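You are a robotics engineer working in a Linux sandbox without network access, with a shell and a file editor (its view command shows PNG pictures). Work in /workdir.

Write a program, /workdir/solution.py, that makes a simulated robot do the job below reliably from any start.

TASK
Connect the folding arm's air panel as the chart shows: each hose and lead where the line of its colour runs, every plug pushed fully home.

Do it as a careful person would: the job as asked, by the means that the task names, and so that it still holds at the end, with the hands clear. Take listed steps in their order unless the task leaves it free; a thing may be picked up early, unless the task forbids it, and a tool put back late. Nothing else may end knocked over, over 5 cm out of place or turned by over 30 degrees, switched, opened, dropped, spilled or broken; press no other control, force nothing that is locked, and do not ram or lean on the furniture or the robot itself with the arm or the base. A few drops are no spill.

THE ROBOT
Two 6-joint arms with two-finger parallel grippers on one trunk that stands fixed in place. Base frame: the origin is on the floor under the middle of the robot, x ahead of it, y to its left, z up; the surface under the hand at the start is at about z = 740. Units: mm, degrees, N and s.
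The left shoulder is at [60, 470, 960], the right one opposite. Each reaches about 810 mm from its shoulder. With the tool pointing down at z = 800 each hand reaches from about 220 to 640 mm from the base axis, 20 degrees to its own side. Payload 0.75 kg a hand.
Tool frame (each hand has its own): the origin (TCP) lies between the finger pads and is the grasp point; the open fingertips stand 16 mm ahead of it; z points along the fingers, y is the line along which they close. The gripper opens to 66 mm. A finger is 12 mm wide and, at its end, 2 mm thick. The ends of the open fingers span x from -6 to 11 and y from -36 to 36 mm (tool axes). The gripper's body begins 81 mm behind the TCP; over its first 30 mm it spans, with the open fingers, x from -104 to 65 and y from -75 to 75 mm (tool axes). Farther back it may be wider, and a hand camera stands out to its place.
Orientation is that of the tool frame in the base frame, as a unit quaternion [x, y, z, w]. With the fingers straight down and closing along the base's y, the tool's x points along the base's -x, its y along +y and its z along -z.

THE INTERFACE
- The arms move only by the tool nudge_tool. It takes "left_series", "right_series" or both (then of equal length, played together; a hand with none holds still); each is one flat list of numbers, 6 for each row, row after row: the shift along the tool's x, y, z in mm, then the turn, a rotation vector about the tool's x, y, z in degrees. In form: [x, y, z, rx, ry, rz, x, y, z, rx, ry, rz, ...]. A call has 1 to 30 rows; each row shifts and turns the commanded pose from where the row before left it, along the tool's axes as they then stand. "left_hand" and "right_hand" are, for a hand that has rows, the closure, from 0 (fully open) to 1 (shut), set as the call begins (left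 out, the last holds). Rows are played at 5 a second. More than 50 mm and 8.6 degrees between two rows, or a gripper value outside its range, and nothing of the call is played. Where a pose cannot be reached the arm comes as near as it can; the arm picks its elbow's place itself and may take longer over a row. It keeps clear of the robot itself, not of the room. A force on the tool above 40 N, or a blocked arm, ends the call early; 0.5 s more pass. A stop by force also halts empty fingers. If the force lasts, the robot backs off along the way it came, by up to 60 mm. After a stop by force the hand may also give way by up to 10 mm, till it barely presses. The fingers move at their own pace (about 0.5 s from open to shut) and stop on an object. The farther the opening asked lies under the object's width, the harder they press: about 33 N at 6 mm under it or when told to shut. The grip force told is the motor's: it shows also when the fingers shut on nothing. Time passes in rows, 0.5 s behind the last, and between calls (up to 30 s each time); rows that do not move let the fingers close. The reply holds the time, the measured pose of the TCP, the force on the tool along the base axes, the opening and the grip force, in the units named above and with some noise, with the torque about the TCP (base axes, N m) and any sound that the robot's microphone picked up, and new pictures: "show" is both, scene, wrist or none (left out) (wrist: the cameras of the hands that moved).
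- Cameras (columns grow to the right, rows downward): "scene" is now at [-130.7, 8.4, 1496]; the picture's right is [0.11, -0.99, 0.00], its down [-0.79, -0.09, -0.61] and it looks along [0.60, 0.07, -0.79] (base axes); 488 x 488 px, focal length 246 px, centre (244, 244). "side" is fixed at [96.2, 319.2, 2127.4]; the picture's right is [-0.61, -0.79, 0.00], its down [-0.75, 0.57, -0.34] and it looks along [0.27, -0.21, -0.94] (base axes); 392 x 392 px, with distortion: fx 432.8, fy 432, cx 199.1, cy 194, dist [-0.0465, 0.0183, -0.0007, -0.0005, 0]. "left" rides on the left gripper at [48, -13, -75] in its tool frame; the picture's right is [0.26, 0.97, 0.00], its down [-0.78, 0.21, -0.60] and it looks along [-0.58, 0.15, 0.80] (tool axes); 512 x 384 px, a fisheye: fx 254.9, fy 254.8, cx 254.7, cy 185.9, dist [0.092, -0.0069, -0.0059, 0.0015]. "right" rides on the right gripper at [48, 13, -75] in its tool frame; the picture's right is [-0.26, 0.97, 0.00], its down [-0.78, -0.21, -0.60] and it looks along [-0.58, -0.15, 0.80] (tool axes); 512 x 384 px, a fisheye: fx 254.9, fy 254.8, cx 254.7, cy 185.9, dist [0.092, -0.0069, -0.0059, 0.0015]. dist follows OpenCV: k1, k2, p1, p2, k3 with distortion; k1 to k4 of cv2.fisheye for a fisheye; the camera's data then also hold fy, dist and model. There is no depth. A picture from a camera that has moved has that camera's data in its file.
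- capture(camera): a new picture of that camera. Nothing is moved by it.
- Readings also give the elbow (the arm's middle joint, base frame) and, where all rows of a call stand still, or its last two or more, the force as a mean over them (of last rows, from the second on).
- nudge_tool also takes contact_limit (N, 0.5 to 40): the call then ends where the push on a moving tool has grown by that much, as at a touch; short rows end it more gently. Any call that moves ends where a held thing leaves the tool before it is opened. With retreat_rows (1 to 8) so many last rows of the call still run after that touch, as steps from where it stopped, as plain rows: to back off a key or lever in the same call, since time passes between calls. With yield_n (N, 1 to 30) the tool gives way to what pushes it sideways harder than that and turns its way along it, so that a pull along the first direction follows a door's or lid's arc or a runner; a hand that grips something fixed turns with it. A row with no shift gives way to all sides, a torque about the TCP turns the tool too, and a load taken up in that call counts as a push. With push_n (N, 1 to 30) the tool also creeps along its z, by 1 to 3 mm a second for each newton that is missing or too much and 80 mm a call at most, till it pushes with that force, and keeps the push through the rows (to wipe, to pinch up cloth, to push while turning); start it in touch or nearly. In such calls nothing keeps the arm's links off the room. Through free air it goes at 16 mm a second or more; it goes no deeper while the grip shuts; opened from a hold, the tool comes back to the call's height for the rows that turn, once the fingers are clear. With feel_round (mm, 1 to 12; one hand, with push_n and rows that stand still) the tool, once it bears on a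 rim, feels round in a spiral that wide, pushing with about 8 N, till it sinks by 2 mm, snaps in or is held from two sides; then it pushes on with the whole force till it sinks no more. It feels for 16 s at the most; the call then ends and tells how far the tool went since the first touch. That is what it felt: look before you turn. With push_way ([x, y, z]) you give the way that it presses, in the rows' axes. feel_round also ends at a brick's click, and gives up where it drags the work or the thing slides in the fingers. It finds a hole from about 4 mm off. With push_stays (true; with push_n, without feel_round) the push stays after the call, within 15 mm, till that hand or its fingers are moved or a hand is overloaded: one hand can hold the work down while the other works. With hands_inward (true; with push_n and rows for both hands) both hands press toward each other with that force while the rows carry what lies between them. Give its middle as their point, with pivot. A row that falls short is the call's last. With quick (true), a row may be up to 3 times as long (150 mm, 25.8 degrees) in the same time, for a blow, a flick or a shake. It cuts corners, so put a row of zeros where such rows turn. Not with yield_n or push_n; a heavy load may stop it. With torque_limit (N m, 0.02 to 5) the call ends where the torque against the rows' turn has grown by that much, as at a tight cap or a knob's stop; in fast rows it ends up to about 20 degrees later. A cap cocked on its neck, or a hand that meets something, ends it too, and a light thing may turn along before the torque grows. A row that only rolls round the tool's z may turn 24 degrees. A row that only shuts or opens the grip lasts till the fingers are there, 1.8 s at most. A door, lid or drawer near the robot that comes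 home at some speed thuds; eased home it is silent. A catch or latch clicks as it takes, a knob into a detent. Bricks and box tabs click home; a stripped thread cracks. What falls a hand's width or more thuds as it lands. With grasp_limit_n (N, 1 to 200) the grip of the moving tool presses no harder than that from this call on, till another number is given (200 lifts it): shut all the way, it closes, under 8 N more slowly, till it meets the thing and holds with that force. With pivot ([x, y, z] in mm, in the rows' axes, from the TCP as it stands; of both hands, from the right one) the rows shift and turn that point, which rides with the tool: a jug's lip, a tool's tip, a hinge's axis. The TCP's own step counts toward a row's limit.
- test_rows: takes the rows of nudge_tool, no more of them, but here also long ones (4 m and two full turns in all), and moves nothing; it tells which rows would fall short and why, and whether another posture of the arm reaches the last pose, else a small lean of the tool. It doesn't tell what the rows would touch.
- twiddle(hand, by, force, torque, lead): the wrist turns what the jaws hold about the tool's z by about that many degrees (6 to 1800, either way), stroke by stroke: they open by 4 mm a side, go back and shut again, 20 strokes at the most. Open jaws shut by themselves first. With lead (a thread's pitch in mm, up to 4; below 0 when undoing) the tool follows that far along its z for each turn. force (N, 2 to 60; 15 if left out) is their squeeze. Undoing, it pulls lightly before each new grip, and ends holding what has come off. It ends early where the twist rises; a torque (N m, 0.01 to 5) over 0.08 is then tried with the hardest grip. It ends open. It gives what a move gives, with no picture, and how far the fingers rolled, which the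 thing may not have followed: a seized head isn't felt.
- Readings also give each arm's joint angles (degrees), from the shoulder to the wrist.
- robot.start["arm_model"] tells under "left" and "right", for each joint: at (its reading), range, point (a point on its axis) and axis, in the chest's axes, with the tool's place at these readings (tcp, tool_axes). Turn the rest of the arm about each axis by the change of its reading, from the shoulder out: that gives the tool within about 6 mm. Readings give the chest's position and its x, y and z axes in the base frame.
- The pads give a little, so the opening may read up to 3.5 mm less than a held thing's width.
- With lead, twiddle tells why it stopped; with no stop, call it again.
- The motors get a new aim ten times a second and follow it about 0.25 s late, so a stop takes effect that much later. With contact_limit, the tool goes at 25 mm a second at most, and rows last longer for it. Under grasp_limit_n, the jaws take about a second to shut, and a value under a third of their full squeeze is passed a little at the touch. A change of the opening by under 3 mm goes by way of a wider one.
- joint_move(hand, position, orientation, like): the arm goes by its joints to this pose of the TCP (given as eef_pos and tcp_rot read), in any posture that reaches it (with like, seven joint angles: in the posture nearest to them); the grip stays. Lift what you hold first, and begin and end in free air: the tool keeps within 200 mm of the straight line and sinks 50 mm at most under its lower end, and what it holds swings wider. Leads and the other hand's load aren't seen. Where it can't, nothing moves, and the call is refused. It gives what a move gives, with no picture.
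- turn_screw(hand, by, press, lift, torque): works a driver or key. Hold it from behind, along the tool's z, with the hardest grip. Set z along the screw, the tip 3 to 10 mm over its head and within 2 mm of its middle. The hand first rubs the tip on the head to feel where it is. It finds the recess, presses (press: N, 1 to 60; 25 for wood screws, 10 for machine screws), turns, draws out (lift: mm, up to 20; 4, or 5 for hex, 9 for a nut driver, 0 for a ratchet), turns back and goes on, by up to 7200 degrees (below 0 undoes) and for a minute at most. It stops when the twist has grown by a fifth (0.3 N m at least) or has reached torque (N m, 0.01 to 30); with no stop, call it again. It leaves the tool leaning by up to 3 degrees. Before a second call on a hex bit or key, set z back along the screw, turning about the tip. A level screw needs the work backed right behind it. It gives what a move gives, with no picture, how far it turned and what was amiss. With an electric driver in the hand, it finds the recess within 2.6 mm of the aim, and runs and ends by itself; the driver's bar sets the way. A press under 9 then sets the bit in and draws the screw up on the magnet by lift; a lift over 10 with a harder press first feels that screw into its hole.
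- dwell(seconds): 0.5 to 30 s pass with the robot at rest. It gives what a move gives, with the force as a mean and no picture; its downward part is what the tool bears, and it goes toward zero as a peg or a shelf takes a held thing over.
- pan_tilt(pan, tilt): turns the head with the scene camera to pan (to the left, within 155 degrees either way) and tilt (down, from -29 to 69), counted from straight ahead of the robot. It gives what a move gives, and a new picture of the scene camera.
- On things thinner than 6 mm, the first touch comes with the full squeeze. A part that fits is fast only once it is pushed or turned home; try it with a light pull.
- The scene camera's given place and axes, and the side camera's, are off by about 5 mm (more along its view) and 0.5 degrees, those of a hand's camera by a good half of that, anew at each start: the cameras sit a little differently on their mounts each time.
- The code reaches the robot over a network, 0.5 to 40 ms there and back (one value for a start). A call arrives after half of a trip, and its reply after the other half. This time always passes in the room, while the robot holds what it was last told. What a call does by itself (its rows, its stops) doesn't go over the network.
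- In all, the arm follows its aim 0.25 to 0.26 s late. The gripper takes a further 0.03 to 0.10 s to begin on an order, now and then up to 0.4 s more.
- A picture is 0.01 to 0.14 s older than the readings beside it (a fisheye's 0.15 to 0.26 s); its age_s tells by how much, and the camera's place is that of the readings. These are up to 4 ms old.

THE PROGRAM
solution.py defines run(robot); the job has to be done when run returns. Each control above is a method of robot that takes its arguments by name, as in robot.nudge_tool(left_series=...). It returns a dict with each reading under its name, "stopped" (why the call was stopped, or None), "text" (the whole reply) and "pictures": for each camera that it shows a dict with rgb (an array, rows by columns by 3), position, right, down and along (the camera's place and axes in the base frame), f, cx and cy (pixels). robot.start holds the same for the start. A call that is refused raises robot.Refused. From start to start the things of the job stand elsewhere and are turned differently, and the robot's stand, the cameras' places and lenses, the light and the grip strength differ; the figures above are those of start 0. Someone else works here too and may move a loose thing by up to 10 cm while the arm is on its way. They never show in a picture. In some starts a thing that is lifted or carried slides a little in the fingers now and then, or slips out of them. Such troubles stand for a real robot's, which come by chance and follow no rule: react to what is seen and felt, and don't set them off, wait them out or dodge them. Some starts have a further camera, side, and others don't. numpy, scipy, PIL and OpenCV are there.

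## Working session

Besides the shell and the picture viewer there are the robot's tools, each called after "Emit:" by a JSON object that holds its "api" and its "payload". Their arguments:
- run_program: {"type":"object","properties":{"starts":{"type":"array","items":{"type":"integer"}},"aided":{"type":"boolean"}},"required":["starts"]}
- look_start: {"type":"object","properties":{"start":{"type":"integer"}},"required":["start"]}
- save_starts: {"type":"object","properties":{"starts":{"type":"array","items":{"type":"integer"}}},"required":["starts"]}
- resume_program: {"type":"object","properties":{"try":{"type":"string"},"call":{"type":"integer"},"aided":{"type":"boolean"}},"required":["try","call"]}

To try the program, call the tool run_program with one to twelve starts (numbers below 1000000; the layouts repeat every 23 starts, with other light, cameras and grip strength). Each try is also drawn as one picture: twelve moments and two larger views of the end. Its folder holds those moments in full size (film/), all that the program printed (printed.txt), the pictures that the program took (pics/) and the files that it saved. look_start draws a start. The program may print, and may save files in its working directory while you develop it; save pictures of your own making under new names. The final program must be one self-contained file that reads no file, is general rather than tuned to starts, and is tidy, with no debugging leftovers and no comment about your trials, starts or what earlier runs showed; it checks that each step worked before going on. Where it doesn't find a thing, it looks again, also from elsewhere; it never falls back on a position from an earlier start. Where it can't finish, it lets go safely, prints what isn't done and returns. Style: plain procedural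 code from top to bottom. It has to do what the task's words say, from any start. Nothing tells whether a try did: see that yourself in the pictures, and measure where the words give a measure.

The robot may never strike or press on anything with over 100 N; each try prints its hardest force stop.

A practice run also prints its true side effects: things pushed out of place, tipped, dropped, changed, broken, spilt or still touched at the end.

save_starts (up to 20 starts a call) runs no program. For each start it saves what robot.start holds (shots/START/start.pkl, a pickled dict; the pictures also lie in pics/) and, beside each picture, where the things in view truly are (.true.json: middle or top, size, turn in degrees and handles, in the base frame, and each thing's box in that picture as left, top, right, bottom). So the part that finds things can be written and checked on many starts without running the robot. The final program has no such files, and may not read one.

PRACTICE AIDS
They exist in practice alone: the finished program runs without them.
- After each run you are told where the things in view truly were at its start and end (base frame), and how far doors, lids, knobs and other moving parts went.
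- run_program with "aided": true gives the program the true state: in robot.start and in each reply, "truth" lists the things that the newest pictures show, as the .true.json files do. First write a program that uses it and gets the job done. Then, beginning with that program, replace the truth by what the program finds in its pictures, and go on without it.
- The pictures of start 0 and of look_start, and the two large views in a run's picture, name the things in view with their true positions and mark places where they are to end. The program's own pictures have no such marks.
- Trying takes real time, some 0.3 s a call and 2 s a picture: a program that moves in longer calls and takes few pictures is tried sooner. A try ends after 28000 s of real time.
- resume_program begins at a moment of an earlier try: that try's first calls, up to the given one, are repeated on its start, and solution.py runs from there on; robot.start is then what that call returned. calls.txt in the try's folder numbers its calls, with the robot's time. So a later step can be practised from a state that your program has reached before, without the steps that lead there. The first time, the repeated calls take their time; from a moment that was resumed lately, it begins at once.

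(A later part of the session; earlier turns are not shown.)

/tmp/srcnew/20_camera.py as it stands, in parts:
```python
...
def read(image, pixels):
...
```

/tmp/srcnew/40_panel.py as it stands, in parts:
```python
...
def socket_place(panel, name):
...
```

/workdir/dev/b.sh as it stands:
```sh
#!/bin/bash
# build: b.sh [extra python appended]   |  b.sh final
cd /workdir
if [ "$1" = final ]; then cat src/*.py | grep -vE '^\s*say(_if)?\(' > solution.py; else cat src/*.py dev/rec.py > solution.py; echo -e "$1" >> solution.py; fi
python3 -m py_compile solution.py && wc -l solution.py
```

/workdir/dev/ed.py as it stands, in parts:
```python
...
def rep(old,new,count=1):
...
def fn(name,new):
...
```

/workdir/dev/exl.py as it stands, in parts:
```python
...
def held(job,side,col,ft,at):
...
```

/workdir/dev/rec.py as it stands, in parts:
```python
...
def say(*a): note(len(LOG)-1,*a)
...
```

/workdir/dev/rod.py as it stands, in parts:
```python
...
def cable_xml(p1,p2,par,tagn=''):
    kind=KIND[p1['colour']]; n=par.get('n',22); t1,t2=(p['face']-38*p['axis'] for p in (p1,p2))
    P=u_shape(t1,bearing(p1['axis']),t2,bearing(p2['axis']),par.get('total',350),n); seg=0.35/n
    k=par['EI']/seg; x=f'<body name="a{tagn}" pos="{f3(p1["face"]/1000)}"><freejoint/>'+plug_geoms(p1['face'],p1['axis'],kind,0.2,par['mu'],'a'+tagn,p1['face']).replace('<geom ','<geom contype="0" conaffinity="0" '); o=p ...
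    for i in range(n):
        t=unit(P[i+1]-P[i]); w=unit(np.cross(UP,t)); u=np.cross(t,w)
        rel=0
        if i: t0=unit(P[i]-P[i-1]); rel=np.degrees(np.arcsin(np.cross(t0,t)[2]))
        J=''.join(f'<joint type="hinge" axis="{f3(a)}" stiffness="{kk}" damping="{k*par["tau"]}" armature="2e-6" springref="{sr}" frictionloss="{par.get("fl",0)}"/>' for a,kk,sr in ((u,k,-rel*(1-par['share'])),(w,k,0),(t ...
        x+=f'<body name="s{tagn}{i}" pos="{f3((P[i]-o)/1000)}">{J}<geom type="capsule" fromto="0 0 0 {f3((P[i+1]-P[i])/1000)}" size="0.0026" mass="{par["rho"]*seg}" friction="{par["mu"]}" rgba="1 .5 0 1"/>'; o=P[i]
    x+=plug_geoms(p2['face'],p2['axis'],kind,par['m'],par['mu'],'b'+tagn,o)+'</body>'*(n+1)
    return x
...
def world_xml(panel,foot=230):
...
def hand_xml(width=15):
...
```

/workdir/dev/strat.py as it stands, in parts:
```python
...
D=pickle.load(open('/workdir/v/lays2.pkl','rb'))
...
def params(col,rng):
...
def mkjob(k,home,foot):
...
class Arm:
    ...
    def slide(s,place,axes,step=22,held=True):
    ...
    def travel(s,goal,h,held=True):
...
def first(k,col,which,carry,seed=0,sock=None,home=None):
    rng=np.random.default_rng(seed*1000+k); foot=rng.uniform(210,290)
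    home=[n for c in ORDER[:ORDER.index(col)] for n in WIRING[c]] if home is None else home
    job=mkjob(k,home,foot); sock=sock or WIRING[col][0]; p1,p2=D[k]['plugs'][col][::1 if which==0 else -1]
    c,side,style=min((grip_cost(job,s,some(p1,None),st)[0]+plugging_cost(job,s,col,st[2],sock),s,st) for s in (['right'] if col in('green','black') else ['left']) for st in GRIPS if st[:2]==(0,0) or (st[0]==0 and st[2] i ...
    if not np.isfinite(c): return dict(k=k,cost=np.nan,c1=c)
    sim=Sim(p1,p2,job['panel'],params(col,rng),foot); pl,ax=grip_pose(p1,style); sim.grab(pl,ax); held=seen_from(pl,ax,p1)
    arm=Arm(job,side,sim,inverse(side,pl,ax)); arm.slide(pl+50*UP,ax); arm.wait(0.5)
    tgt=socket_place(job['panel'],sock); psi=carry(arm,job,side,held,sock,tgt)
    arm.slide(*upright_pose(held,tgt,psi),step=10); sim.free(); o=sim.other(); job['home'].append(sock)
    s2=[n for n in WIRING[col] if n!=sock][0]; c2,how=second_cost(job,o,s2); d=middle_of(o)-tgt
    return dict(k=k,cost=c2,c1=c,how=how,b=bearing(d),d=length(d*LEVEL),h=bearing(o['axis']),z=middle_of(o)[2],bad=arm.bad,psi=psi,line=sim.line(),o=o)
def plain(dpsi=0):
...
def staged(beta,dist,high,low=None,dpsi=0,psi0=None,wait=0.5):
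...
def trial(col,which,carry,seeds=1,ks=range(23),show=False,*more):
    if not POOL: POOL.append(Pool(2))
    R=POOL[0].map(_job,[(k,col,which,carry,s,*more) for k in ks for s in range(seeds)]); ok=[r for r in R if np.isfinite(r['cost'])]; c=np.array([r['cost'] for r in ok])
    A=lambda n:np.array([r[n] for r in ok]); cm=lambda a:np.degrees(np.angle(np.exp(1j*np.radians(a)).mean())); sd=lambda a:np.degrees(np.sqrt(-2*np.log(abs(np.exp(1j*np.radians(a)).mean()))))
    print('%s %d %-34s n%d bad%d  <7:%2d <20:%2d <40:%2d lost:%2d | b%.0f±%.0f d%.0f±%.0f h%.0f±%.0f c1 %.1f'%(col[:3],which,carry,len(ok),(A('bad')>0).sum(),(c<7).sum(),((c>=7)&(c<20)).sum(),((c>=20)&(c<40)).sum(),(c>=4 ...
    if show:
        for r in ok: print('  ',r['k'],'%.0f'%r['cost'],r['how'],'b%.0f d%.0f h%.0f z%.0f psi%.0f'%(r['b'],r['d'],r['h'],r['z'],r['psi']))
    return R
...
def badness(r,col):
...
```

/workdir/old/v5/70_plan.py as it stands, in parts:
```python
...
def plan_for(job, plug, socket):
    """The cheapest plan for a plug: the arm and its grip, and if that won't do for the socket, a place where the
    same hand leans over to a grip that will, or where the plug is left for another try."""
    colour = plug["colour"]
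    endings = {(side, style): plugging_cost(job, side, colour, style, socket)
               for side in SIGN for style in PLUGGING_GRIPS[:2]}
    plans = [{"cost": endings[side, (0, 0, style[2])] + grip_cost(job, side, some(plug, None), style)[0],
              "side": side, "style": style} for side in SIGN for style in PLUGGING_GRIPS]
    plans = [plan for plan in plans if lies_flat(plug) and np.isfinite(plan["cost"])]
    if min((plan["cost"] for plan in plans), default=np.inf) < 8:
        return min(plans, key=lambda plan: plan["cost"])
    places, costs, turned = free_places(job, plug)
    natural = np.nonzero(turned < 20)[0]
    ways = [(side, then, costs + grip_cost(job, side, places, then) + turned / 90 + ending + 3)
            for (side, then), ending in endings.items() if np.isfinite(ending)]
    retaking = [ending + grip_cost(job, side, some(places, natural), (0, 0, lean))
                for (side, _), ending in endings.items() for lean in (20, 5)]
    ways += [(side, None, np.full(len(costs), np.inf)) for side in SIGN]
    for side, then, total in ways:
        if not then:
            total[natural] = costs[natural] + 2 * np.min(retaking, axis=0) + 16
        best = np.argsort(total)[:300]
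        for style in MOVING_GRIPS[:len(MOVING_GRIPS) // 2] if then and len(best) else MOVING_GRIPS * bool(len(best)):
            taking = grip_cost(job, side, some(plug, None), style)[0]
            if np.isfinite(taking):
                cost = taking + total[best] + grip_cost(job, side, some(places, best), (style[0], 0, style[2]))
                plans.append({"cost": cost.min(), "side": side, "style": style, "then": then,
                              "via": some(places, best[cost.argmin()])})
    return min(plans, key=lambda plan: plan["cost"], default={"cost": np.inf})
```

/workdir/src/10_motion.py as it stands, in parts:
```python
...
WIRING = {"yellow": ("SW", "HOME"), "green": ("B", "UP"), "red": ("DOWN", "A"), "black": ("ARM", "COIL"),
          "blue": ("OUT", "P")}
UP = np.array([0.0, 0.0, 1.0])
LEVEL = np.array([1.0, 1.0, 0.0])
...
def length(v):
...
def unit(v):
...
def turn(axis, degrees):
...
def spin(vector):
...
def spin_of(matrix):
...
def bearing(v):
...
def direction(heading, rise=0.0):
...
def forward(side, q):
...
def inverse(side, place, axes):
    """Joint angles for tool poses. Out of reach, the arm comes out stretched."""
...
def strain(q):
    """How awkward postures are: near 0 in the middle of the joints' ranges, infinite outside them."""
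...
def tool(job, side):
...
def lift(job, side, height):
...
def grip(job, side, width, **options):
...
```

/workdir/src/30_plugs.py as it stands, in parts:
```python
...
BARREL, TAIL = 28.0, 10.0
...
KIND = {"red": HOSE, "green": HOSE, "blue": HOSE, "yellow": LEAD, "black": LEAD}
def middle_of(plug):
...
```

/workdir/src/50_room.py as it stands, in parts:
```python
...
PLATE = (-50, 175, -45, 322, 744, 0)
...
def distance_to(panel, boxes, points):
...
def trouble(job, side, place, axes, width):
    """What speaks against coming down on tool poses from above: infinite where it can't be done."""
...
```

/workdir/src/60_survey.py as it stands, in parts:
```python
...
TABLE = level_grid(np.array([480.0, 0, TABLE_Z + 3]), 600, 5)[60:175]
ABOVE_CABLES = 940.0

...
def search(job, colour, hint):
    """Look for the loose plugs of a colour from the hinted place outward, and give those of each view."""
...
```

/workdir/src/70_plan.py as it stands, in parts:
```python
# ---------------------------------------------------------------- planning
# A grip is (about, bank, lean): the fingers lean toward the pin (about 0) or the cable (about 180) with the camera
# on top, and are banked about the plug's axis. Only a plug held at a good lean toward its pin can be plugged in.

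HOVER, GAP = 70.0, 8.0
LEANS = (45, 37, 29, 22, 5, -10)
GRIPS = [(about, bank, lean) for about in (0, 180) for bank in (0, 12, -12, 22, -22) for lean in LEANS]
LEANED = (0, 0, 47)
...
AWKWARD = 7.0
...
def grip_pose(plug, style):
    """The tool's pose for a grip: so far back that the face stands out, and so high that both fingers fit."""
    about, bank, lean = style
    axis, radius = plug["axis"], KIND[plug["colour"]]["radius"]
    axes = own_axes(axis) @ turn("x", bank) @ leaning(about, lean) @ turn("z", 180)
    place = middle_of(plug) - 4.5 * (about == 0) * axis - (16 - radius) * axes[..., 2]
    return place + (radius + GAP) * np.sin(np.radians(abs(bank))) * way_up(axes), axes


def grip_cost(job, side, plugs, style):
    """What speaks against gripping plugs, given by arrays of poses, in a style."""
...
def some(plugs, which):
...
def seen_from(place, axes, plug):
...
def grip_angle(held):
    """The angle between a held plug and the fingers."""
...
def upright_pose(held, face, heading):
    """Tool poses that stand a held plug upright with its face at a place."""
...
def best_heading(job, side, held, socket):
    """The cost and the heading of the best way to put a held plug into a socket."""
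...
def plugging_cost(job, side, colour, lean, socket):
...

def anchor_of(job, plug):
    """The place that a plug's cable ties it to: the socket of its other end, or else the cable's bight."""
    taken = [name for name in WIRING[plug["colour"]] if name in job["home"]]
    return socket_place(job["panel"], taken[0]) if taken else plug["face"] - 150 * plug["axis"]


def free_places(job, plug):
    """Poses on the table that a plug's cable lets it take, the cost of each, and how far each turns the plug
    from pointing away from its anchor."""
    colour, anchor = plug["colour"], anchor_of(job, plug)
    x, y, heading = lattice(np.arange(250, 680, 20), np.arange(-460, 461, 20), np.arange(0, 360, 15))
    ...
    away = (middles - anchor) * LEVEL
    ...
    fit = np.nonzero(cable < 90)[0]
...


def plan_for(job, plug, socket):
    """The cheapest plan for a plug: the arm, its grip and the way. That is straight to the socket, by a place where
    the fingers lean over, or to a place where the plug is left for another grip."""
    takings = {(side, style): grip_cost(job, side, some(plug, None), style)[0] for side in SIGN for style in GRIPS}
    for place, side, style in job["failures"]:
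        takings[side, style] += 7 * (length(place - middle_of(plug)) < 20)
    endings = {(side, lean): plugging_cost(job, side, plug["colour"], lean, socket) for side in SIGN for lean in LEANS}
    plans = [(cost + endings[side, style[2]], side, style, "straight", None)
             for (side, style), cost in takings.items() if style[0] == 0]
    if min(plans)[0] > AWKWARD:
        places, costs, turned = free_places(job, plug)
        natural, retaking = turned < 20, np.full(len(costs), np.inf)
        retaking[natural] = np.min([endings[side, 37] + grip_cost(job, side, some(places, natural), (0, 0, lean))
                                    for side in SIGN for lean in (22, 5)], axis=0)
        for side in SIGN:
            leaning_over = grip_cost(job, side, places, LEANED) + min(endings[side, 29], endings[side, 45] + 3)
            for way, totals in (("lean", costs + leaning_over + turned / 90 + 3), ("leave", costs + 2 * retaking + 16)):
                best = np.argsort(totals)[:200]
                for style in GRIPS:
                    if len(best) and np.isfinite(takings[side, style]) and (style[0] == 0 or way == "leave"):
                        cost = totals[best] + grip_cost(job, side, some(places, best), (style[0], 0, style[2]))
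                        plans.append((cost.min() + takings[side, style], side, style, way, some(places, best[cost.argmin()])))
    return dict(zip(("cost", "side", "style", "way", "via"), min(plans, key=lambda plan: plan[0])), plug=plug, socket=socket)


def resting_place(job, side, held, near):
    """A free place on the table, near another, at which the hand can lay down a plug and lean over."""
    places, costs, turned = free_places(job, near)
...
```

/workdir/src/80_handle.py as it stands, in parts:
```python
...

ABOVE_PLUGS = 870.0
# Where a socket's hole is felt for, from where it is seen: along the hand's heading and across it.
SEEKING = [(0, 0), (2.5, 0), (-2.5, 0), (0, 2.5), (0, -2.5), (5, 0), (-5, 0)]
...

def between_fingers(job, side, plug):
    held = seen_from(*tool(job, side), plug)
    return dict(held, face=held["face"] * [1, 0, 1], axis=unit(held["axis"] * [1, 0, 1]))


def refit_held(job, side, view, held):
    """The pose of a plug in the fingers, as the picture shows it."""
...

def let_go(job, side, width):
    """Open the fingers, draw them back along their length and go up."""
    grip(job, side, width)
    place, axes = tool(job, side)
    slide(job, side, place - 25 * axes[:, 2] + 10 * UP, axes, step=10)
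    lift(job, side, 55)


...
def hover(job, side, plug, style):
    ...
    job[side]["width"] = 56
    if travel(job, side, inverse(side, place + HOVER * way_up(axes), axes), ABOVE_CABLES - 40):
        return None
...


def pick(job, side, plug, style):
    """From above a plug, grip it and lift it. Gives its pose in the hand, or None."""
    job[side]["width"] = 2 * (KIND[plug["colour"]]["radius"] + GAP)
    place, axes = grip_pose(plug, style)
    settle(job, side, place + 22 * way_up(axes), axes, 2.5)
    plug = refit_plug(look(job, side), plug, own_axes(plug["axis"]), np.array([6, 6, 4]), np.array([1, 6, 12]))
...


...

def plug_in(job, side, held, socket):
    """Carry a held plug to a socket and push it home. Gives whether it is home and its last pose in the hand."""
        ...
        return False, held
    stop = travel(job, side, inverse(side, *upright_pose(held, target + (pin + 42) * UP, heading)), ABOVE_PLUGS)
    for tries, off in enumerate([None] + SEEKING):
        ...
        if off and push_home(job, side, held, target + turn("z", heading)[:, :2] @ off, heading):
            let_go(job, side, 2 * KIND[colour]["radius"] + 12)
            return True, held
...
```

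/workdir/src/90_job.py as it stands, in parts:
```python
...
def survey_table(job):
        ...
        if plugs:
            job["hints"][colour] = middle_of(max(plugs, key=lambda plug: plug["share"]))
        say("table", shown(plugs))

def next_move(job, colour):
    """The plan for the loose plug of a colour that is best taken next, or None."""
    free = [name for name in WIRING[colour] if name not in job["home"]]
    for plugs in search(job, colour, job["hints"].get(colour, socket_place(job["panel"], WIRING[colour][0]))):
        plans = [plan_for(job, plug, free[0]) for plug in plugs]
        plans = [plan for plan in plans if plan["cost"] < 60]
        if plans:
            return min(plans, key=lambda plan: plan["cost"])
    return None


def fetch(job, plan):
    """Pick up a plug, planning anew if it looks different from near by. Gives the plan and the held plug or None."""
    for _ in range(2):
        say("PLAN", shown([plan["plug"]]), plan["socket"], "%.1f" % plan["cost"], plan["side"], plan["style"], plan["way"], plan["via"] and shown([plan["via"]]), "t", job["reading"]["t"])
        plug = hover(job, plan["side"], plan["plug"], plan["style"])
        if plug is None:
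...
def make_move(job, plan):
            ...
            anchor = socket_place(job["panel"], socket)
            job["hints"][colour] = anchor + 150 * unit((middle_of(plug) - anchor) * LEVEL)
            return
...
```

```bash
cd /workdir/dev; python3 - <<'E'
s=open('strat.py').read()
s=s.replace("    c,side,style=min((grip_cost","""    while seed>=10:
        c0=p1['face']; R=turn('z',rng.uniform(-25,25)); sh=rng.uniform(0,100)*direction(rng.uniform(0,360))
        a,b=(dict(p,face=c0+R@(p['face']-c0)+sh,axis=R@p['axis']) for p in (p1,p2))
        if distance_to(job['panel'],[PLATE]+job['chart'],np.array([p['face']+x*p['axis'] for p in (a,b) for x in (14,-100,-190)])).min()>10 and min(a['face'][0],b['face'][0])>240: p1,p2=a,b; break
    c,side,style=min((grip_cost""")
s=s.replace("for s in range(seeds)]","for s in (range(seeds) if seeds>0 else range(10,10-seeds))]")
s+='''
def front(beta,dist,low=880,psi=0,high=1000,psi0=None):
    def carry(arm,job,side,held,sock,tgt):
        hs=np.arange(-180.,180,4); cost=trouble(job,side,*upright_pose(held,tgt,hs),2*KIND[held['colour']]['radius']+10)+((hs-psi)/15)**2; p=hs[cost.argmin()]
        return staged(beta,dist,high,low,p-best_heading(job,side,held,sock)[1],psi0)(arm,job,side,held,sock,tgt)
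    return carry
'''
open('strat.py','w').write(s)
E
cat > s1.py <<'E'
from strat import *
for col,cs in (('yellow',['front(90,230)','front(90,230,None)','front(80,250,880,15)']),('green',['front(165,225)','front(165,225,None)','front(150,225,None)','front(150,225,880)']),('red',['plain()','front(110,220)','front(110,220,None)','front(120,200,None,-30)']),('black',['front(-110,230)','front(-110,230,None)','front(-125,230,None)']),('blue',['plain()','front(130,220)','front(130,220,None)'])):
  for c in cs:
    R=trial(col,1,c,-2); print('      badness %.2f'%(np.nanmean([badness(r,col) for r in R])),'psi',np.median([r['psi'] for r in R if 'psi' in r]))
E
python3 s1.py 2>&1 | grep -v -i WARN | paste - - | cut -c1-170
```

```text
yel 1 front(90,230)                      n36 bad0  <7: 3 <20:26 <40: 7 lost: 0 | b89±4 d219±26 h74±20 c1 5.0	      badness 1.31 psi 4.0
yel 1 front(90,230,None)                 n36 bad0  <7: 2 <20:27 <40: 7 lost: 0 | b87±6 d222±23 h94±21 c1 5.0	      badness 1.47 psi 4.0
yel 1 front(80,250,880,15)               n36 bad0  <7: 4 <20:24 <40: 8 lost: 0 | b83±5 d213±26 h69±22 c1 5.0	      badness 1.36 psi 12.0
gre 1 front(165,225)                     n45 bad0  <7: 1 <20:44 <40: 0 lost: 0 | b-173±7 d140±21 h154±17 c1 1.8	      badness 1.11 psi 0.0
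gre 1 front(165,225,None)                n45 bad0  <7: 2 <20:42 <40: 1 lost: 0 | b-171±8 d138±23 h155±15 c1 1.8	      badness 1.13 psi 0.0
gre 1 front(150,225,None)                n45 bad0  <7: 3 <20:42 <40: 0 lost: 0 | b171±12 d124±20 h142±19 c1 1.8	      badness 1.08 psi 0.0
gre 1 front(150,225,880)                 n45 bad0  <7: 2 <20:43 <40: 0 lost: 0 | b168±11 d127±19 h143±24 c1 1.8	      badness 1.05 psi 0.0
red 1 plain()                            n46 bad0  <7:45 <20: 1 <40: 0 lost: 0 | b125±12 d174±31 h155±13 c1 1.6	      badness 0.16 psi -72.0
red 1 front(110,220)                     n46 bad1  <7:45 <20: 1 <40: 0 lost: 0 | b109±7 d213±23 h123±24 c1 1.6	      badness 0.14 psi 4.0
red 1 front(110,220,None)                n46 bad1  <7:42 <20: 4 <40: 0 lost: 0 | b108±8 d204±24 h134±10 c1 1.6	      badness 0.19 psi 4.0
red 1 front(120,200,None,-30)            n46 bad0  <7:38 <20: 8 <40: 0 lost: 0 | b114±10 d165±29 h145±8 c1 1.6	      badness 0.14 psi -48.0
bla 1 front(-110,230)                    n40 bad0  <7:38 <20: 2 <40: 0 lost: 0 | b-103±3 d226±21 h-86±17 c1 2.9	      badness 0.04 psi 0.0
bla 1 front(-110,230,None)               n40 bad0  <7:22 <20:18 <40: 0 lost: 0 | b-97±4 d218±21 h-123±6 c1 2.9	      badness 0.37 psi 0.0
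bla 1 front(-125,230,None)               n40 bad0  <7:31 <20: 9 <40: 0 lost: 0 | b-108±3 d202±24 h-137±5 c1 2.9	      badness 0.19 psi 0.0
blu 1 plain()                            n46 bad0  <7:46 <20: 0 <40: 0 lost: 0 | b134±19 d196±27 h163±21 c1 1.5	      badness 0.00 psi 16.0
blu 1 front(130,220)                     n46 bad0  <7:46 <20: 0 <40: 0 lost: 0 | b124±9 d190±24 h133±34 c1 1.5	      badness 0.00 psi 4.0
blu 1 front(130,220,None)                n46 bad0  <7:46 <20: 0 <40: 0 lost: 0 | b122±11 d181±26 h152±16 c1 1.5	      badness 0.00 psi 4.0
```

```bash
cd /workdir/dev; cat > world.py <<'E'
"several cables, any plug can be held or plugged"
from strat import *
import tools
def wq(R): return Rotation.from_matrix(R).as_quat()[...,[3,0,1,2]]
class World:
    def __init__(s,pairs,panel,rng,foot=230,n=20):
        s.n=n; x=eq=ex=''; s.cols=list(pairs)
        for c,(p1,p2) in pairs.items():
            par=dict(params(c,rng),n=n); t=cable_xml(p1,p2,par,c).replace('<geom contype="0" conaffinity="0" ','<geom ').replace('mass="0.2"','mass="%g"'%par['m']); x+=t
            for e,b in (('a','a'+c),('b',f's{c}{n-1}')):
                x+=f'<body name="m{e}{c}" mocap="true"/>'; eq+=f'<weld name="w{e}{c}" active="false" body1="m{e}{c}" body2="{b}" relpose="0 0 0 1 0 0 0" solref="0.006 1" solimp="0.999 0.9999 0.001" torquescale="1"/>'
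        s.m=mujoco.MjModel.from_xml_string(f'<mujoco><option timestep="0.003" integrator="implicitfast" cone="elliptic" jacobian="sparse"/><default><geom solref="0.008 1"/></default><worldbody>{world_xml(panel,foot)}{hand_xml()}{x}</worldbody><equality>{eq}</equality></mujoco>')
        s.d=mujoco.MjData(s.m); s.held=None; s.tool=None; s.pull={}; s.homes=[]; s.step(0.1)
    def body(s,c,e): return s.d.body('a'+c if e=='a' else f's{c}{s.n-1}')
    def plug(s,c,e):
        f,b=(s.d.site(k+e+c).xpos*1000 for k in ('face','back')); return {'colour':c,'face':f,'axis':unit(f-b),'end':e}
    def line(s,c): return np.array([s.d.body(f's{c}{i}').xpos*1000 for i in range(s.n)]+[s.plug(c,'b')['face']-38*s.plug(c,'b')['axis']])
    def solid(s,c,e,on):
        b=s.m.body(s.body(c,e).id); g=np.arange(b.geomadr[0],b.geomadr[0]+b.geomnum[0])[-3:]
        s.m.geom_contype[g]=s.m.geom_conaffinity[g]=np.broadcast_to(on,3)
    def step(s,t): mujoco.mj_step(s.m,s.d,max(1,int(t/0.003)))
    def mocap(s,c,e): return s.m.body('m'+e+c).mocapid[0]
    def grab(s,c,e):
        b=s.body(c,e); p,r=s.tool; s.held=(c,e,(b.xpos*1000-p)@r,r.T@b.xmat.reshape(3,3)); k=s.mocap(c,e)
        s.d.mocap_pos[k]=b.xpos; s.d.mocap_quat[k]=b.xquat; s.d.eq_active[s.m.equality('w'+e+c).id]=1; s.solid(c,e,0)
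    def release(s,home=False):
        c,e=s.held[:2]; s.held=None; s.solid(c,e,[0,0,0] if home else 1); s.d.eq_active[s.m.equality('w'+e+c).id]=home
        if home: s.homes.append((c,e))
    def move(s,place,axes,t=0.2,held=True):
        p0,r0=s.tool or (place,axes); sw=spin_of(r0.T@axes); n=max(1,int(t/0.018)); sh=np.linspace(0,1,n+1)[1:,None]
        Ps=p0+sh*(place-p0); Rs=r0@spin(sh*sw); Q=wq(Rs); Q2=wq(Rs@s.held[3]) if s.held else Q
        for p,r,q,q2 in zip(Ps,Rs,Q,Q2):
            s.d.mocap_pos[0]=p/1000; s.d.mocap_quat[0]=q
            if s.held and held: k=s.mocap(*s.held[:2]); s.d.mocap_pos[k]=(p+r@s.held[2])/1000; s.d.mocap_quat[k]=q2
            s.step(0.018)
        s.tool=(place,axes)
        if s.held and not held: s.grab(*s.held[:2])
    def away(s): s.d.mocap_pos[0]=[0,0,2]; s.tool=None; s.step(0.8)
def approach(w,job,side,plug,style):
    pl,ax=grip_pose(plug,style); w.tool=None; w.move(pl+150*UP,ax,0.02); w.move(pl,ax,0.6); w.grab(plug['colour'],plug['end'])
    return Arm(job,side,w,inverse(side,pl,ax)),seen_from(pl,ax,plug)
def leave(w,arm,back=25):
    p,r=w.tool; w.move(p-back*r[:,2]+10*UP,r,0.3); w.move(w.tool[0]+100*UP,r,0.5); w.away()
def straight_cost(job,p,sock): return min((grip_cost(job,s,some(p,None),st)[0]+plugging_cost(job,s,p['colour'],st[2],sock),s,st) for s in (['right'] if p['colour'] in('green','black') else ['left']) for st in GRIPS if st[0]==0 and st[2]>20)
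E
cat > s2.py <<'E'
from world import *
for k in range(23):
    job=mkjob(k,[],230); p1,p2=D[k]['plugs']['yellow']; c=straight_cost(job,p2,'SW')
    if c[0]<9: print(k,'%.0f'%c[0],end='; '); continue
    print('\n',k,'rear',middle_of(p2)[:2].round(),'h%.0f'%bearing(p2['axis']),'%.0f'%c[0],c[2],'front %.0f'%straight_cost(job,p1,'SW')[0],end=' ')
    for sh,rot in (([-70,0,0],0),([-70,40,0],0),([-70,40,0],-20),([-70,0,0],20),([-100,0,0],0)):
        w=World({'yellow':(p1,p2)},job['panel'],np.random.default_rng(k)); a=w.plug('yellow','a'); _,side,st=straight_cost(job,a,'SW'); arm,held=approach(w,job,side,a,st)
        p,r=w.tool; w.move(p+30*UP,r,0.4); r2=turn('z',rot)@r; w.move(p+sh+30*UP,r2,1); w.move(p+sh,r2,0.4); w.release(); leave(w,arm); b=w.plug('yellow','b')
        print('|',(middle_of(b)-middle_of(p2))[:2].round(),'h%.0f %.0f'%(bearing(b['axis']),straight_cost(job,b,'SW')[0]),end=' ')
E
python3 s2.py 2>&1 | grep -v -i WARN
```

```text
0 2; 
 1 rear [701. 307.] h-60 inf (0, -22, 22) front 3 | [-0.  1.] h-55 inf | [-14.  12.] h-70 inf | [-7.  4.] h-75 inf | [-3.  2.] h-54 inf | [-1.  1.] h-54 inf 2 3; 
 3 rear [647. 283.] h-118 21 (0, 22, 22) front 9 | [ 6. -3.] h-85 7 | [ 4. -1.] h-96 9 | [ 3. -2.] h-99 10 | [ 7. -1.] h-81 7 | [ 8. -2.] h-74 4 
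 4 rear [709. 324.] h-56 inf (0, -22, 22) front 3 | [0. 1.] h-50 inf | [-4.  1.] h-64 inf | [-4.  1.] h-66 inf | [1. 2.] h-46 inf | [0. 1.] h-47 inf 
 5 rear [690. 330.] h-111 inf (0, -22, 22) front 12 | [ 5. -1.] h-83 inf | [ 3. -1.] h-91 inf | [ 2. -1.] h-98 inf | [ 7. -1.] h-76 inf | [ 8. -1.] h-72 inf 6 4; 7 8; 8 3; 9 2; 
 10 rear [660. 319.] h-112 20 (0, 22, 29) front 9 | [ 5. -1.] h-84 8 | [ 3. -1.] h-92 10 | [ 2. -1.] h-99 12 | [ 7. -1.] h-77 7 | [ 8. -1.] h-72 5 
 11 rear [683. 285.] h-94 inf (0, -22, 22) front 7 | [5. 0.] h-71 inf | [2. 0.] h-84 inf | [0. 0.] h-88 inf | [6. 1.] h-67 inf | [6. 1.] h-62 inf 
 12 rear [646. 343.] h-122 21 (0, 22, 22) front 9 | [ 6. -3.] h-91 8 | [ 5. -2.] h-98 9 | [ 3. -2.] h-104 11 | [ 8. -2.] h-84 7 | [ 9. -3.] h-78 5 13 3; 14 3; 15 4; 
 16 rear [700. 337.] h-74 inf (0, -22, 22) front 4 | [2. 1.] h-62 inf | [-1.  2.] h-71 inf | [-1.  1.] h-73 inf | [3. 2.] h-54 inf | [3. 2.] h-54 inf 
 17 rear [702. 307.] h-94 inf (0, -22, 22) front 9 | [5. 1.] h-70 inf | [0. 1.] h-87 inf | [1. 0.] h-87 inf | [4. 2.] h-70 inf | [6. 1.] h-64 inf 
 18 rear [673. 304.] h-114 inf (0, -22, 22) front 10 | [ 6. -2.] h-83 19 | [ 4. -1.] h-92 19 | [ 3. -1.] h-98 19 | [ 8. -1.] h-77 20 | [ 9. -1.] h-72 20 
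 19 rear [649. 307.] h-104 12 (0, 12, 22) front 5 | [ 6. -1.] h-78 5 | [ 3. -0.] h-88 7 | [ 2. -1.] h-94 8 | [7. 0.] h-71 4 | [8. 0.] h-67 3 20 8; 21 5; 
 22 rear [639. 241.] h-102 11 (0, 12, 29) front 5 | [ 5. -0.] h-77 5 | [ 3. -0.] h-87 8 | [ 1. -0.] h-93 9 | [7. 1.] h-70 4 | [7. 1.] h-66 4 
```

```bash
cd /workdir/dev; cat > s2.py <<'E'
from world import *
def sk(p,a): 
    m=middle_of(p); ax=turn('z',a)@p['axis']; return dict(p,face=m+14*ax,axis=ax)
for k in range(23):
    p1,p2=D[k]['plugs']['yellow']; job=mkjob(k,[],max(230,p2['face'][0]-460+45))
    print(k,'rear',middle_of(p2)[:2].round(),'h%.0f'%bearing(p2['axis']),*['| %.0f %s'%(c[0],c[2][1:]) for c in (straight_cost(job,sk(p2,a),'SW') for a in (0,15,30,45))])
E
python3 s2.py 2>&1 | grep -v -i WARN; grep -h "table yel" ../runs/017_start*/printed.txt | cut -c1-200
```

```text
0 rear [632. 372.] h-58 | 2 (0, 37) | 2 (0, 37) | 4 (0, 37) | 8 (-12, 37)
1 rear [701. 307.] h-60 | 8 (12, 37) | 4 (0, 37) | 4 (0, 37) | 9 (-12, 37)
2 rear [623. 329.] h-85 | 3 (0, 37) | 2 (0, 37) | 2 (0, 37) | 3 (0, 37)
3 rear [647. 283.] h-118 | 21 (22, 22) | 10 (12, 29) | 7 (12, 37) | 3 (0, 37)
4 rear [709. 324.] h-56 | 8 (12, 45) | 4 (0, 45) | 4 (0, 37) | 8 (12, 37)
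5 rear [690. 330.] h-111 | inf (-22, 22) | 21 (22, 29) | 15 (12, 29) | 7 (12, 37)
6 rear [614. 348.] h-95 | 4 (0, 37) | 3 (0, 37) | 2 (0, 37) | 2 (0, 37)
7 rear [645. 330.] h-95 | 8 (12, 37) | 4 (0, 37) | 3 (0, 37) | 2 (0, 37)
8 rear [607. 367.] h-92 | 3 (0, 37) | 2 (0, 37) | 2 (0, 37) | 2 (0, 37)
9 rear [632. 332.] h-55 | 2 (0, 37) | 3 (0, 37) | 5 (0, 29) | 8 (12, 37)
10 rear [660. 319.] h-112 | 20 (22, 29) | 11 (12, 29) | 7 (12, 37) | 3 (0, 37)
11 rear [683. 285.] h-94 | 19 (22, 29) | 10 (12, 37) | 5 (0, 45) | 3 (0, 37)
12 rear [646. 343.] h-122 | 21 (22, 22) | 11 (12, 22) | 8 (12, 37) | 4 (0, 37)
13 rear [614. 335.] h-83 | 3 (0, 37) | 2 (0, 37) | 2 (0, 37) | 3 (0, 37)
14 rear [612. 295.] h-88 | 3 (0, 37) | 2 (0, 37) | 2 (0, 37) | 3 (0, 37)
15 rear [643. 210.] h-67 | 4 (0, 37) | 4 (0, 37) | 5 (0, 37) | 9 (12, 37)
16 rear [700. 337.] h-74 | 16 (12, 37) | 6 (0, 45) | 4 (0, 37) | 4 (0, 37)
17 rear [702. 307.] h-94 | 25 (22, 22) | 19 (22, 37) | 8 (12, 45) | 4 (0, 45)
18 rear [673. 304.] h-114 | inf (-22, 22) | 19 (22, 29) | 9 (12, 37) | 5 (0, 45)
19 rear [649. 307.] h-104 | 12 (12, 22) | 7 (12, 37) | 3 (0, 37) | 3 (0, 37)
20 rear [645. 381.] h-95 | 8 (12, 37) | 4 (0, 37) | 2 (0, 37) | 2 (0, 37)
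21 rear [627. 200.] h-80 | 5 (0, 37) | 4 (0, 37) | 4 (0, 37) | 6 (0, 37)
22 rear [639. 241.] h-102 | 11 (12, 29) | 8 (12, 37) | 4 (0, 37) | 3 (0, 37)
45 table yel588.3,342.9,746.5 h-56 r1 s0.57 yel630.4,368.8,746.6 h-56 r2 s0.53 yel629.0,366.3,746.8 h-54 r-2 s0.65 yel586.9,339.9,746.8 h-56 r-1 s0.63
45 table yel655.2,324.6,746.6 h-72 r-1 s0.51 yel704.6,335.3,745.8 h-71 r-1 s0.58 yel656.6,322.1,745.1 h-75 r-4 s0.58
45 table yel615.6,211.1,757.3 h-116 r26 s0.58 yel584.4,200.0,745.6 h-79 r-1 s0.61 yel631.3,209.4,746.1 h-77 r-2 s0.58 yel584.7,197.8,744.9 h-80 r1 s0.80 yel632.1,206.8,744.3 h-78 r-2 s0.68
45 table yel589.1,317.2,759.8 h-133 r15 s0.67 yel612.7,298.4,773.0 h-64 r-34 s0.67 yel603.5,311.0,745.7 h-113 r-2 s0.70 yel645.0,290.0,745.9 h-117 r-1 s0.64 yel602.9,310.7,745.6 h-117 r2 s0.74 yel646.
45 table yel648.2,345.2,745.5 h-105 r-3 s0.55 yel690.9,329.4,745.3 h-109 r-3 s0.50 yel652.0,344.0,746.1 h-111 r1 s0.72 yel698.1,327.5,746.1 h-111 r1 s0.49
45 table yel602.6,301.3,753.1 h-75 r3 s0.59 yel600.7,306.1,745.5 h-67 r-2 s0.58 yel634.8,328.8,745.8 h-65 r-3 s0.52 yel603.9,304.5,745.8 h-68 r-1 s0.90 yel638.2,327.8,745.8 h-66 r-2 s0.74
```

```bash
cd /workdir/dev; python3 - <<'E'
from ed import *
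rep('''# A grip is (about, bank, lean): the fingers lean toward the pin (about 0) or the cable (about 180) with the camera
# on top, and are banked about the plug's axis. Only a plug held at a good lean toward its pin can be plugged in.
''','''# A grip is (about, bank, lean): the fingers lean toward the pin (about 0) or the cable (about 180) with the camera
# on top, and are banked about the plug's axis. Fingers that stand askew turn the plug their way as they shut.
# Only a plug held at a good lean toward its pin can be plugged in.
''')
rep('''GRIPS = [(about, bank, lean) for about in (0, 180) for bank in (0, 12, -12, 22, -22) for lean in LEANS]''',
'''GRIPS = [(about, bank, lean) for about in (0, 20, -20, 38, -38, 180, 145, -145) for bank in (0, 12, -12, 22, -22)
         for lean in LEANS if abs(bank) < 20 or about % 180 == 0]''')
rep("4.5 * (about == 0) * axis","4.5 * (abs(about) < 90) * axis")
fn('grip_cost','''
def grip_width(colour, style):
    skew = np.radians(style[0])
    return 2 * (KIND[colour]["radius"] / abs(np.cos(skew)) + GAP) + 14 * abs(np.tan(skew))


def grip_cost(job, side, plugs, style):
    """What speaks against gripping plugs, given by arrays of poses, in a style."""
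    about, bank, lean = style
    awkward = 8 * np.sin(np.radians(about))**2 + (bank / 6)**2 + 1.5 * (lean < 0)
    return trouble(job, side, *grip_pose(plugs, style), grip_width(plugs["colour"], style)) + awkward
''')
fn('best_heading','''
def anchors(job, colour):
    """The places of the sockets in which a cable is fast."""
    return [socket_place(job["panel"], name) for name in WIRING[colour] if name in job["home"]]


def best_heading(job, side, held, socket):
    """The cost and the heading of the best way to put a held plug into a socket. The hand keeps out of the cable's
    loop, and brings a first plug from the front, which leaves the cable untwisted."""
    headings, angle = np.arange(-180.0, 180.0, 4.0), grip_angle(held)
    target, fast = socket_place(job["panel"], socket), anchors(job, held["colour"])
    cost = trouble(job, side, *upright_pose(held, target, headings), 2 * KIND[held["colour"]]["radius"] + 10)
    for anchor in fast:
        cost += 3 * (direction(headings) @ unit(target - anchor)).clip(0)**6
    best = np.argmin(cost + (headings / (60 if fast else 20))**2)
    return cost[best] + (((angle - 45) / 14)**2 if 15 < angle < 77 else np.inf), headings[best]
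''')
fn('anchor_of','')
rep('''colour, anchor = plug["colour"], anchor_of(job, plug)''','''colour = plug["colour"]
    anchor = (anchors(job, colour) + [plug["face"] - 150 * plug["axis"]])[0]''')
fn('plan_for','''
def plan_for(job, plug, socket):
    """The cheapest plan for a plug: the arm, its grip and the way. That is straight to the socket, by a place where
    the fingers lean over, or to a place where the plug is left for another grip."""
    takings = {(side, style): grip_cost(job, side, some(plug, None), style)[0] for side in SIGN for style in GRIPS}
    for place, side, style in job["failures"]:
        takings[side, style] += 7 * (length(place - middle_of(plug)) < 20)
    endings = {(side, lean): plugging_cost(job, side, plug["colour"], lean, socket) for side in SIGN for lean in LEANS}
    plans = [(cost + endings[side, style[2]], side, style, "straight", None)
             for (side, style), cost in takings.items() if abs(style[0]) < 90]
    if min(plans)[0] > AWKWARD:
        places, costs, turned = free_places(job, plug)
        natural, retaking = turned < 20, np.full(len(costs), np.inf)
        retaking[natural] = np.min([endings[side, 37] + grip_cost(job, side, some(places, natural), (0, 0, lean))
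                                    for side in SIGN for lean in (22, 5)], axis=0)
        for side in SIGN:
            leaning_over = costs + grip_cost(job, side, places, LEANED) + min(endings[side, 29], endings[side, 45] + 3)
            for way, about, totals in (("lean", 0, leaning_over + turned / 90 + 3), ("leave", 0, costs + 2 * retaking + 16),
                                       ("leave", 180, costs + 2 * retaking + 16)):
                best = np.argsort(totals)[:200]
                for lean in LEANS * (len(best) > 0):
                    taking, style = min((takings[side, style], style) for style in GRIPS
                                        if style[2] == lean and (abs(style[0]) < 90) == (about == 0))
                    cost = totals[best] + grip_cost(job, side, some(places, best), (about, 0, lean))
                    plans.append((cost.min() + taking, side, style, way, some(places, best[cost.argmin()])))
    return dict(zip(("cost", "side", "style", "way", "via"), min(plans, key=lambda plan: plan[0])), plug=plug, socket=socket)
''')
fn('between_fingers','''
def between_fingers(job, side, plug):
    held = seen_from(*tool(job, side), plug)
    axis = unit(held["axis"] * [1, 0, 1])
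    return dict(held, face=middle_of(held) * [1, 0, 1] + BARREL / 2 * axis, axis=axis)
''')
rep('''def let_go(job, side, width):
    """Open the fingers, draw them back along their length and go up."""
    grip(job, side, width)
    place, axes = tool(job, side)
    slide(job, side, place - 25 * axes[:, 2] + 10 * UP, axes, step=10)
    lift(job, side, 55)''','''def let_go(job, side, width, back=25):
    """Open the fingers, draw them back along their length and go up."""
    grip(job, side, width)
    place, axes = tool(job, side)
    slide(job, side, place - back * axes[:, 2] + 10 * UP, axes, step=12)
    lift(job, side, 55)''')
rep('''job[side]["width"] = 2 * (KIND[plug["colour"]]["radius"] + GAP)
    place, axes = grip_pose(plug, style)
    settle''','''job[side]["width"] = grip_width(plug["colour"], style)
    place, axes = grip_pose(plug, style)
    settle''')
rep('''let_go(job, side, 2 * KIND[colour]["radius"] + 12)''','''let_go(job, side, 2 * KIND[colour]["radius"] + 12, 120)''')
rep('''def plug_in(job, side, held, socket):''','''def trail(job, side, held, socket):
    """Lift a first plug till its cable hangs free, and lay the other end down on the socket's open side."""
    place = (socket_place(job["panel"], socket) + 230 * direction(OPEN_SIDE[socket])) * LEVEL
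    headings = np.arange(-180.0, 180.0, 6.0)
    high, low = (inverse(side, *upright_pose(held, place + z * UP, headings)) for z in (HANGING, ABOVE_PLUGS + 10))
    best = np.argmin(strain(high).clip(0, 99) + strain(low).clip(0, 99) + (headings / 30)**2)
    say(" trail", place, headings[best], strain(high[best]), strain(low[best]))
    stop = travel(job, side, high[best], HANGING)
    job["reading"] = job["robot"].dwell(seconds=1.5)
    return stop or slide(job, side, *forward(side, low[best]), step=22)


def plug_in(job, side, held, socket):''')
rep('''    stop = travel(job, side, inverse(side, *upright_pose(held, target + (pin + 42) * UP, heading)), ABOVE_PLUGS)''',
'''    stop = None if anchors(job, colour) else trail(job, side, held, socket)
    stop = stop or travel(job, side, inverse(side, *upright_pose(held, target + (pin + 42) * UP, heading)), ABOVE_PLUGS)''')
rep('''ABOVE_PLUGS = 870.0
''','''ABOVE_PLUGS, HANGING = 870.0, 1000.0
# For the sockets that are plugged first, the heading toward free table.
OPEN_SIDE = {"SW": 82.0, "B": 155.0, "DOWN": 105.0, "ARM": -110.0, "OUT": 125.0}
''')
rep('''job["hints"][colour] = anchor + 150 * unit((middle_of(plug) - anchor) * LEVEL)''','''job["hints"][colour] = anchor + 170 * direction(OPEN_SIDE.get(socket, 180.0))''')
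fn('next_move','''
def next_move(job, colour):
    """The plan for the loose plug of a colour that is best taken next, or None. Of two, the farther one goes first:
    stood upright, it has the other on the side away from the panel."""
    free = [name for name in WIRING[colour] if name not in job["home"]]
    plans = []
    for looks, plugs in enumerate(search(job, colour, job["hints"].get(colour, socket_place(job["panel"], free[0])))):
        known = [plan["plug"] for plan in plans]
        plans += [plan_for(job, plug, free[0]) for plug in plugs[:2]
                  if all(length(middle_of(plug) - middle_of(other)) > 25 for other in known)]
        able = [plan for plan in plans if plan["cost"] < 60]
        if able and (len(plans) >= len(free) or looks >= 2):
            farthest = max(middle_of(plan["plug"])[0] for plan in able)
            return min(able, key=lambda plan: plan["cost"] + 14 * (len(free) > 1 and middle_of(plan["plug"])[0] < farthest))
    return None
''')
rep('''            job["hints"][colour] = middle_of(max(plugs, key=lambda plug: plug["share"]))''','''            job["hints"][colour] = np.median([middle_of(plug) for plug in plugs], axis=0)''')
rep("ABOVE_CABLES = 940.0","ABOVE_CABLES = 980.0")
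rep("axes), ABOVE_CABLES - 40):","axes), ABOVE_CABLES - 60):")
E
./b.sh; sed -i 's/\bsay_if(c,/say_if(c,/' rec.py
```

```text
1404 solution.py
```

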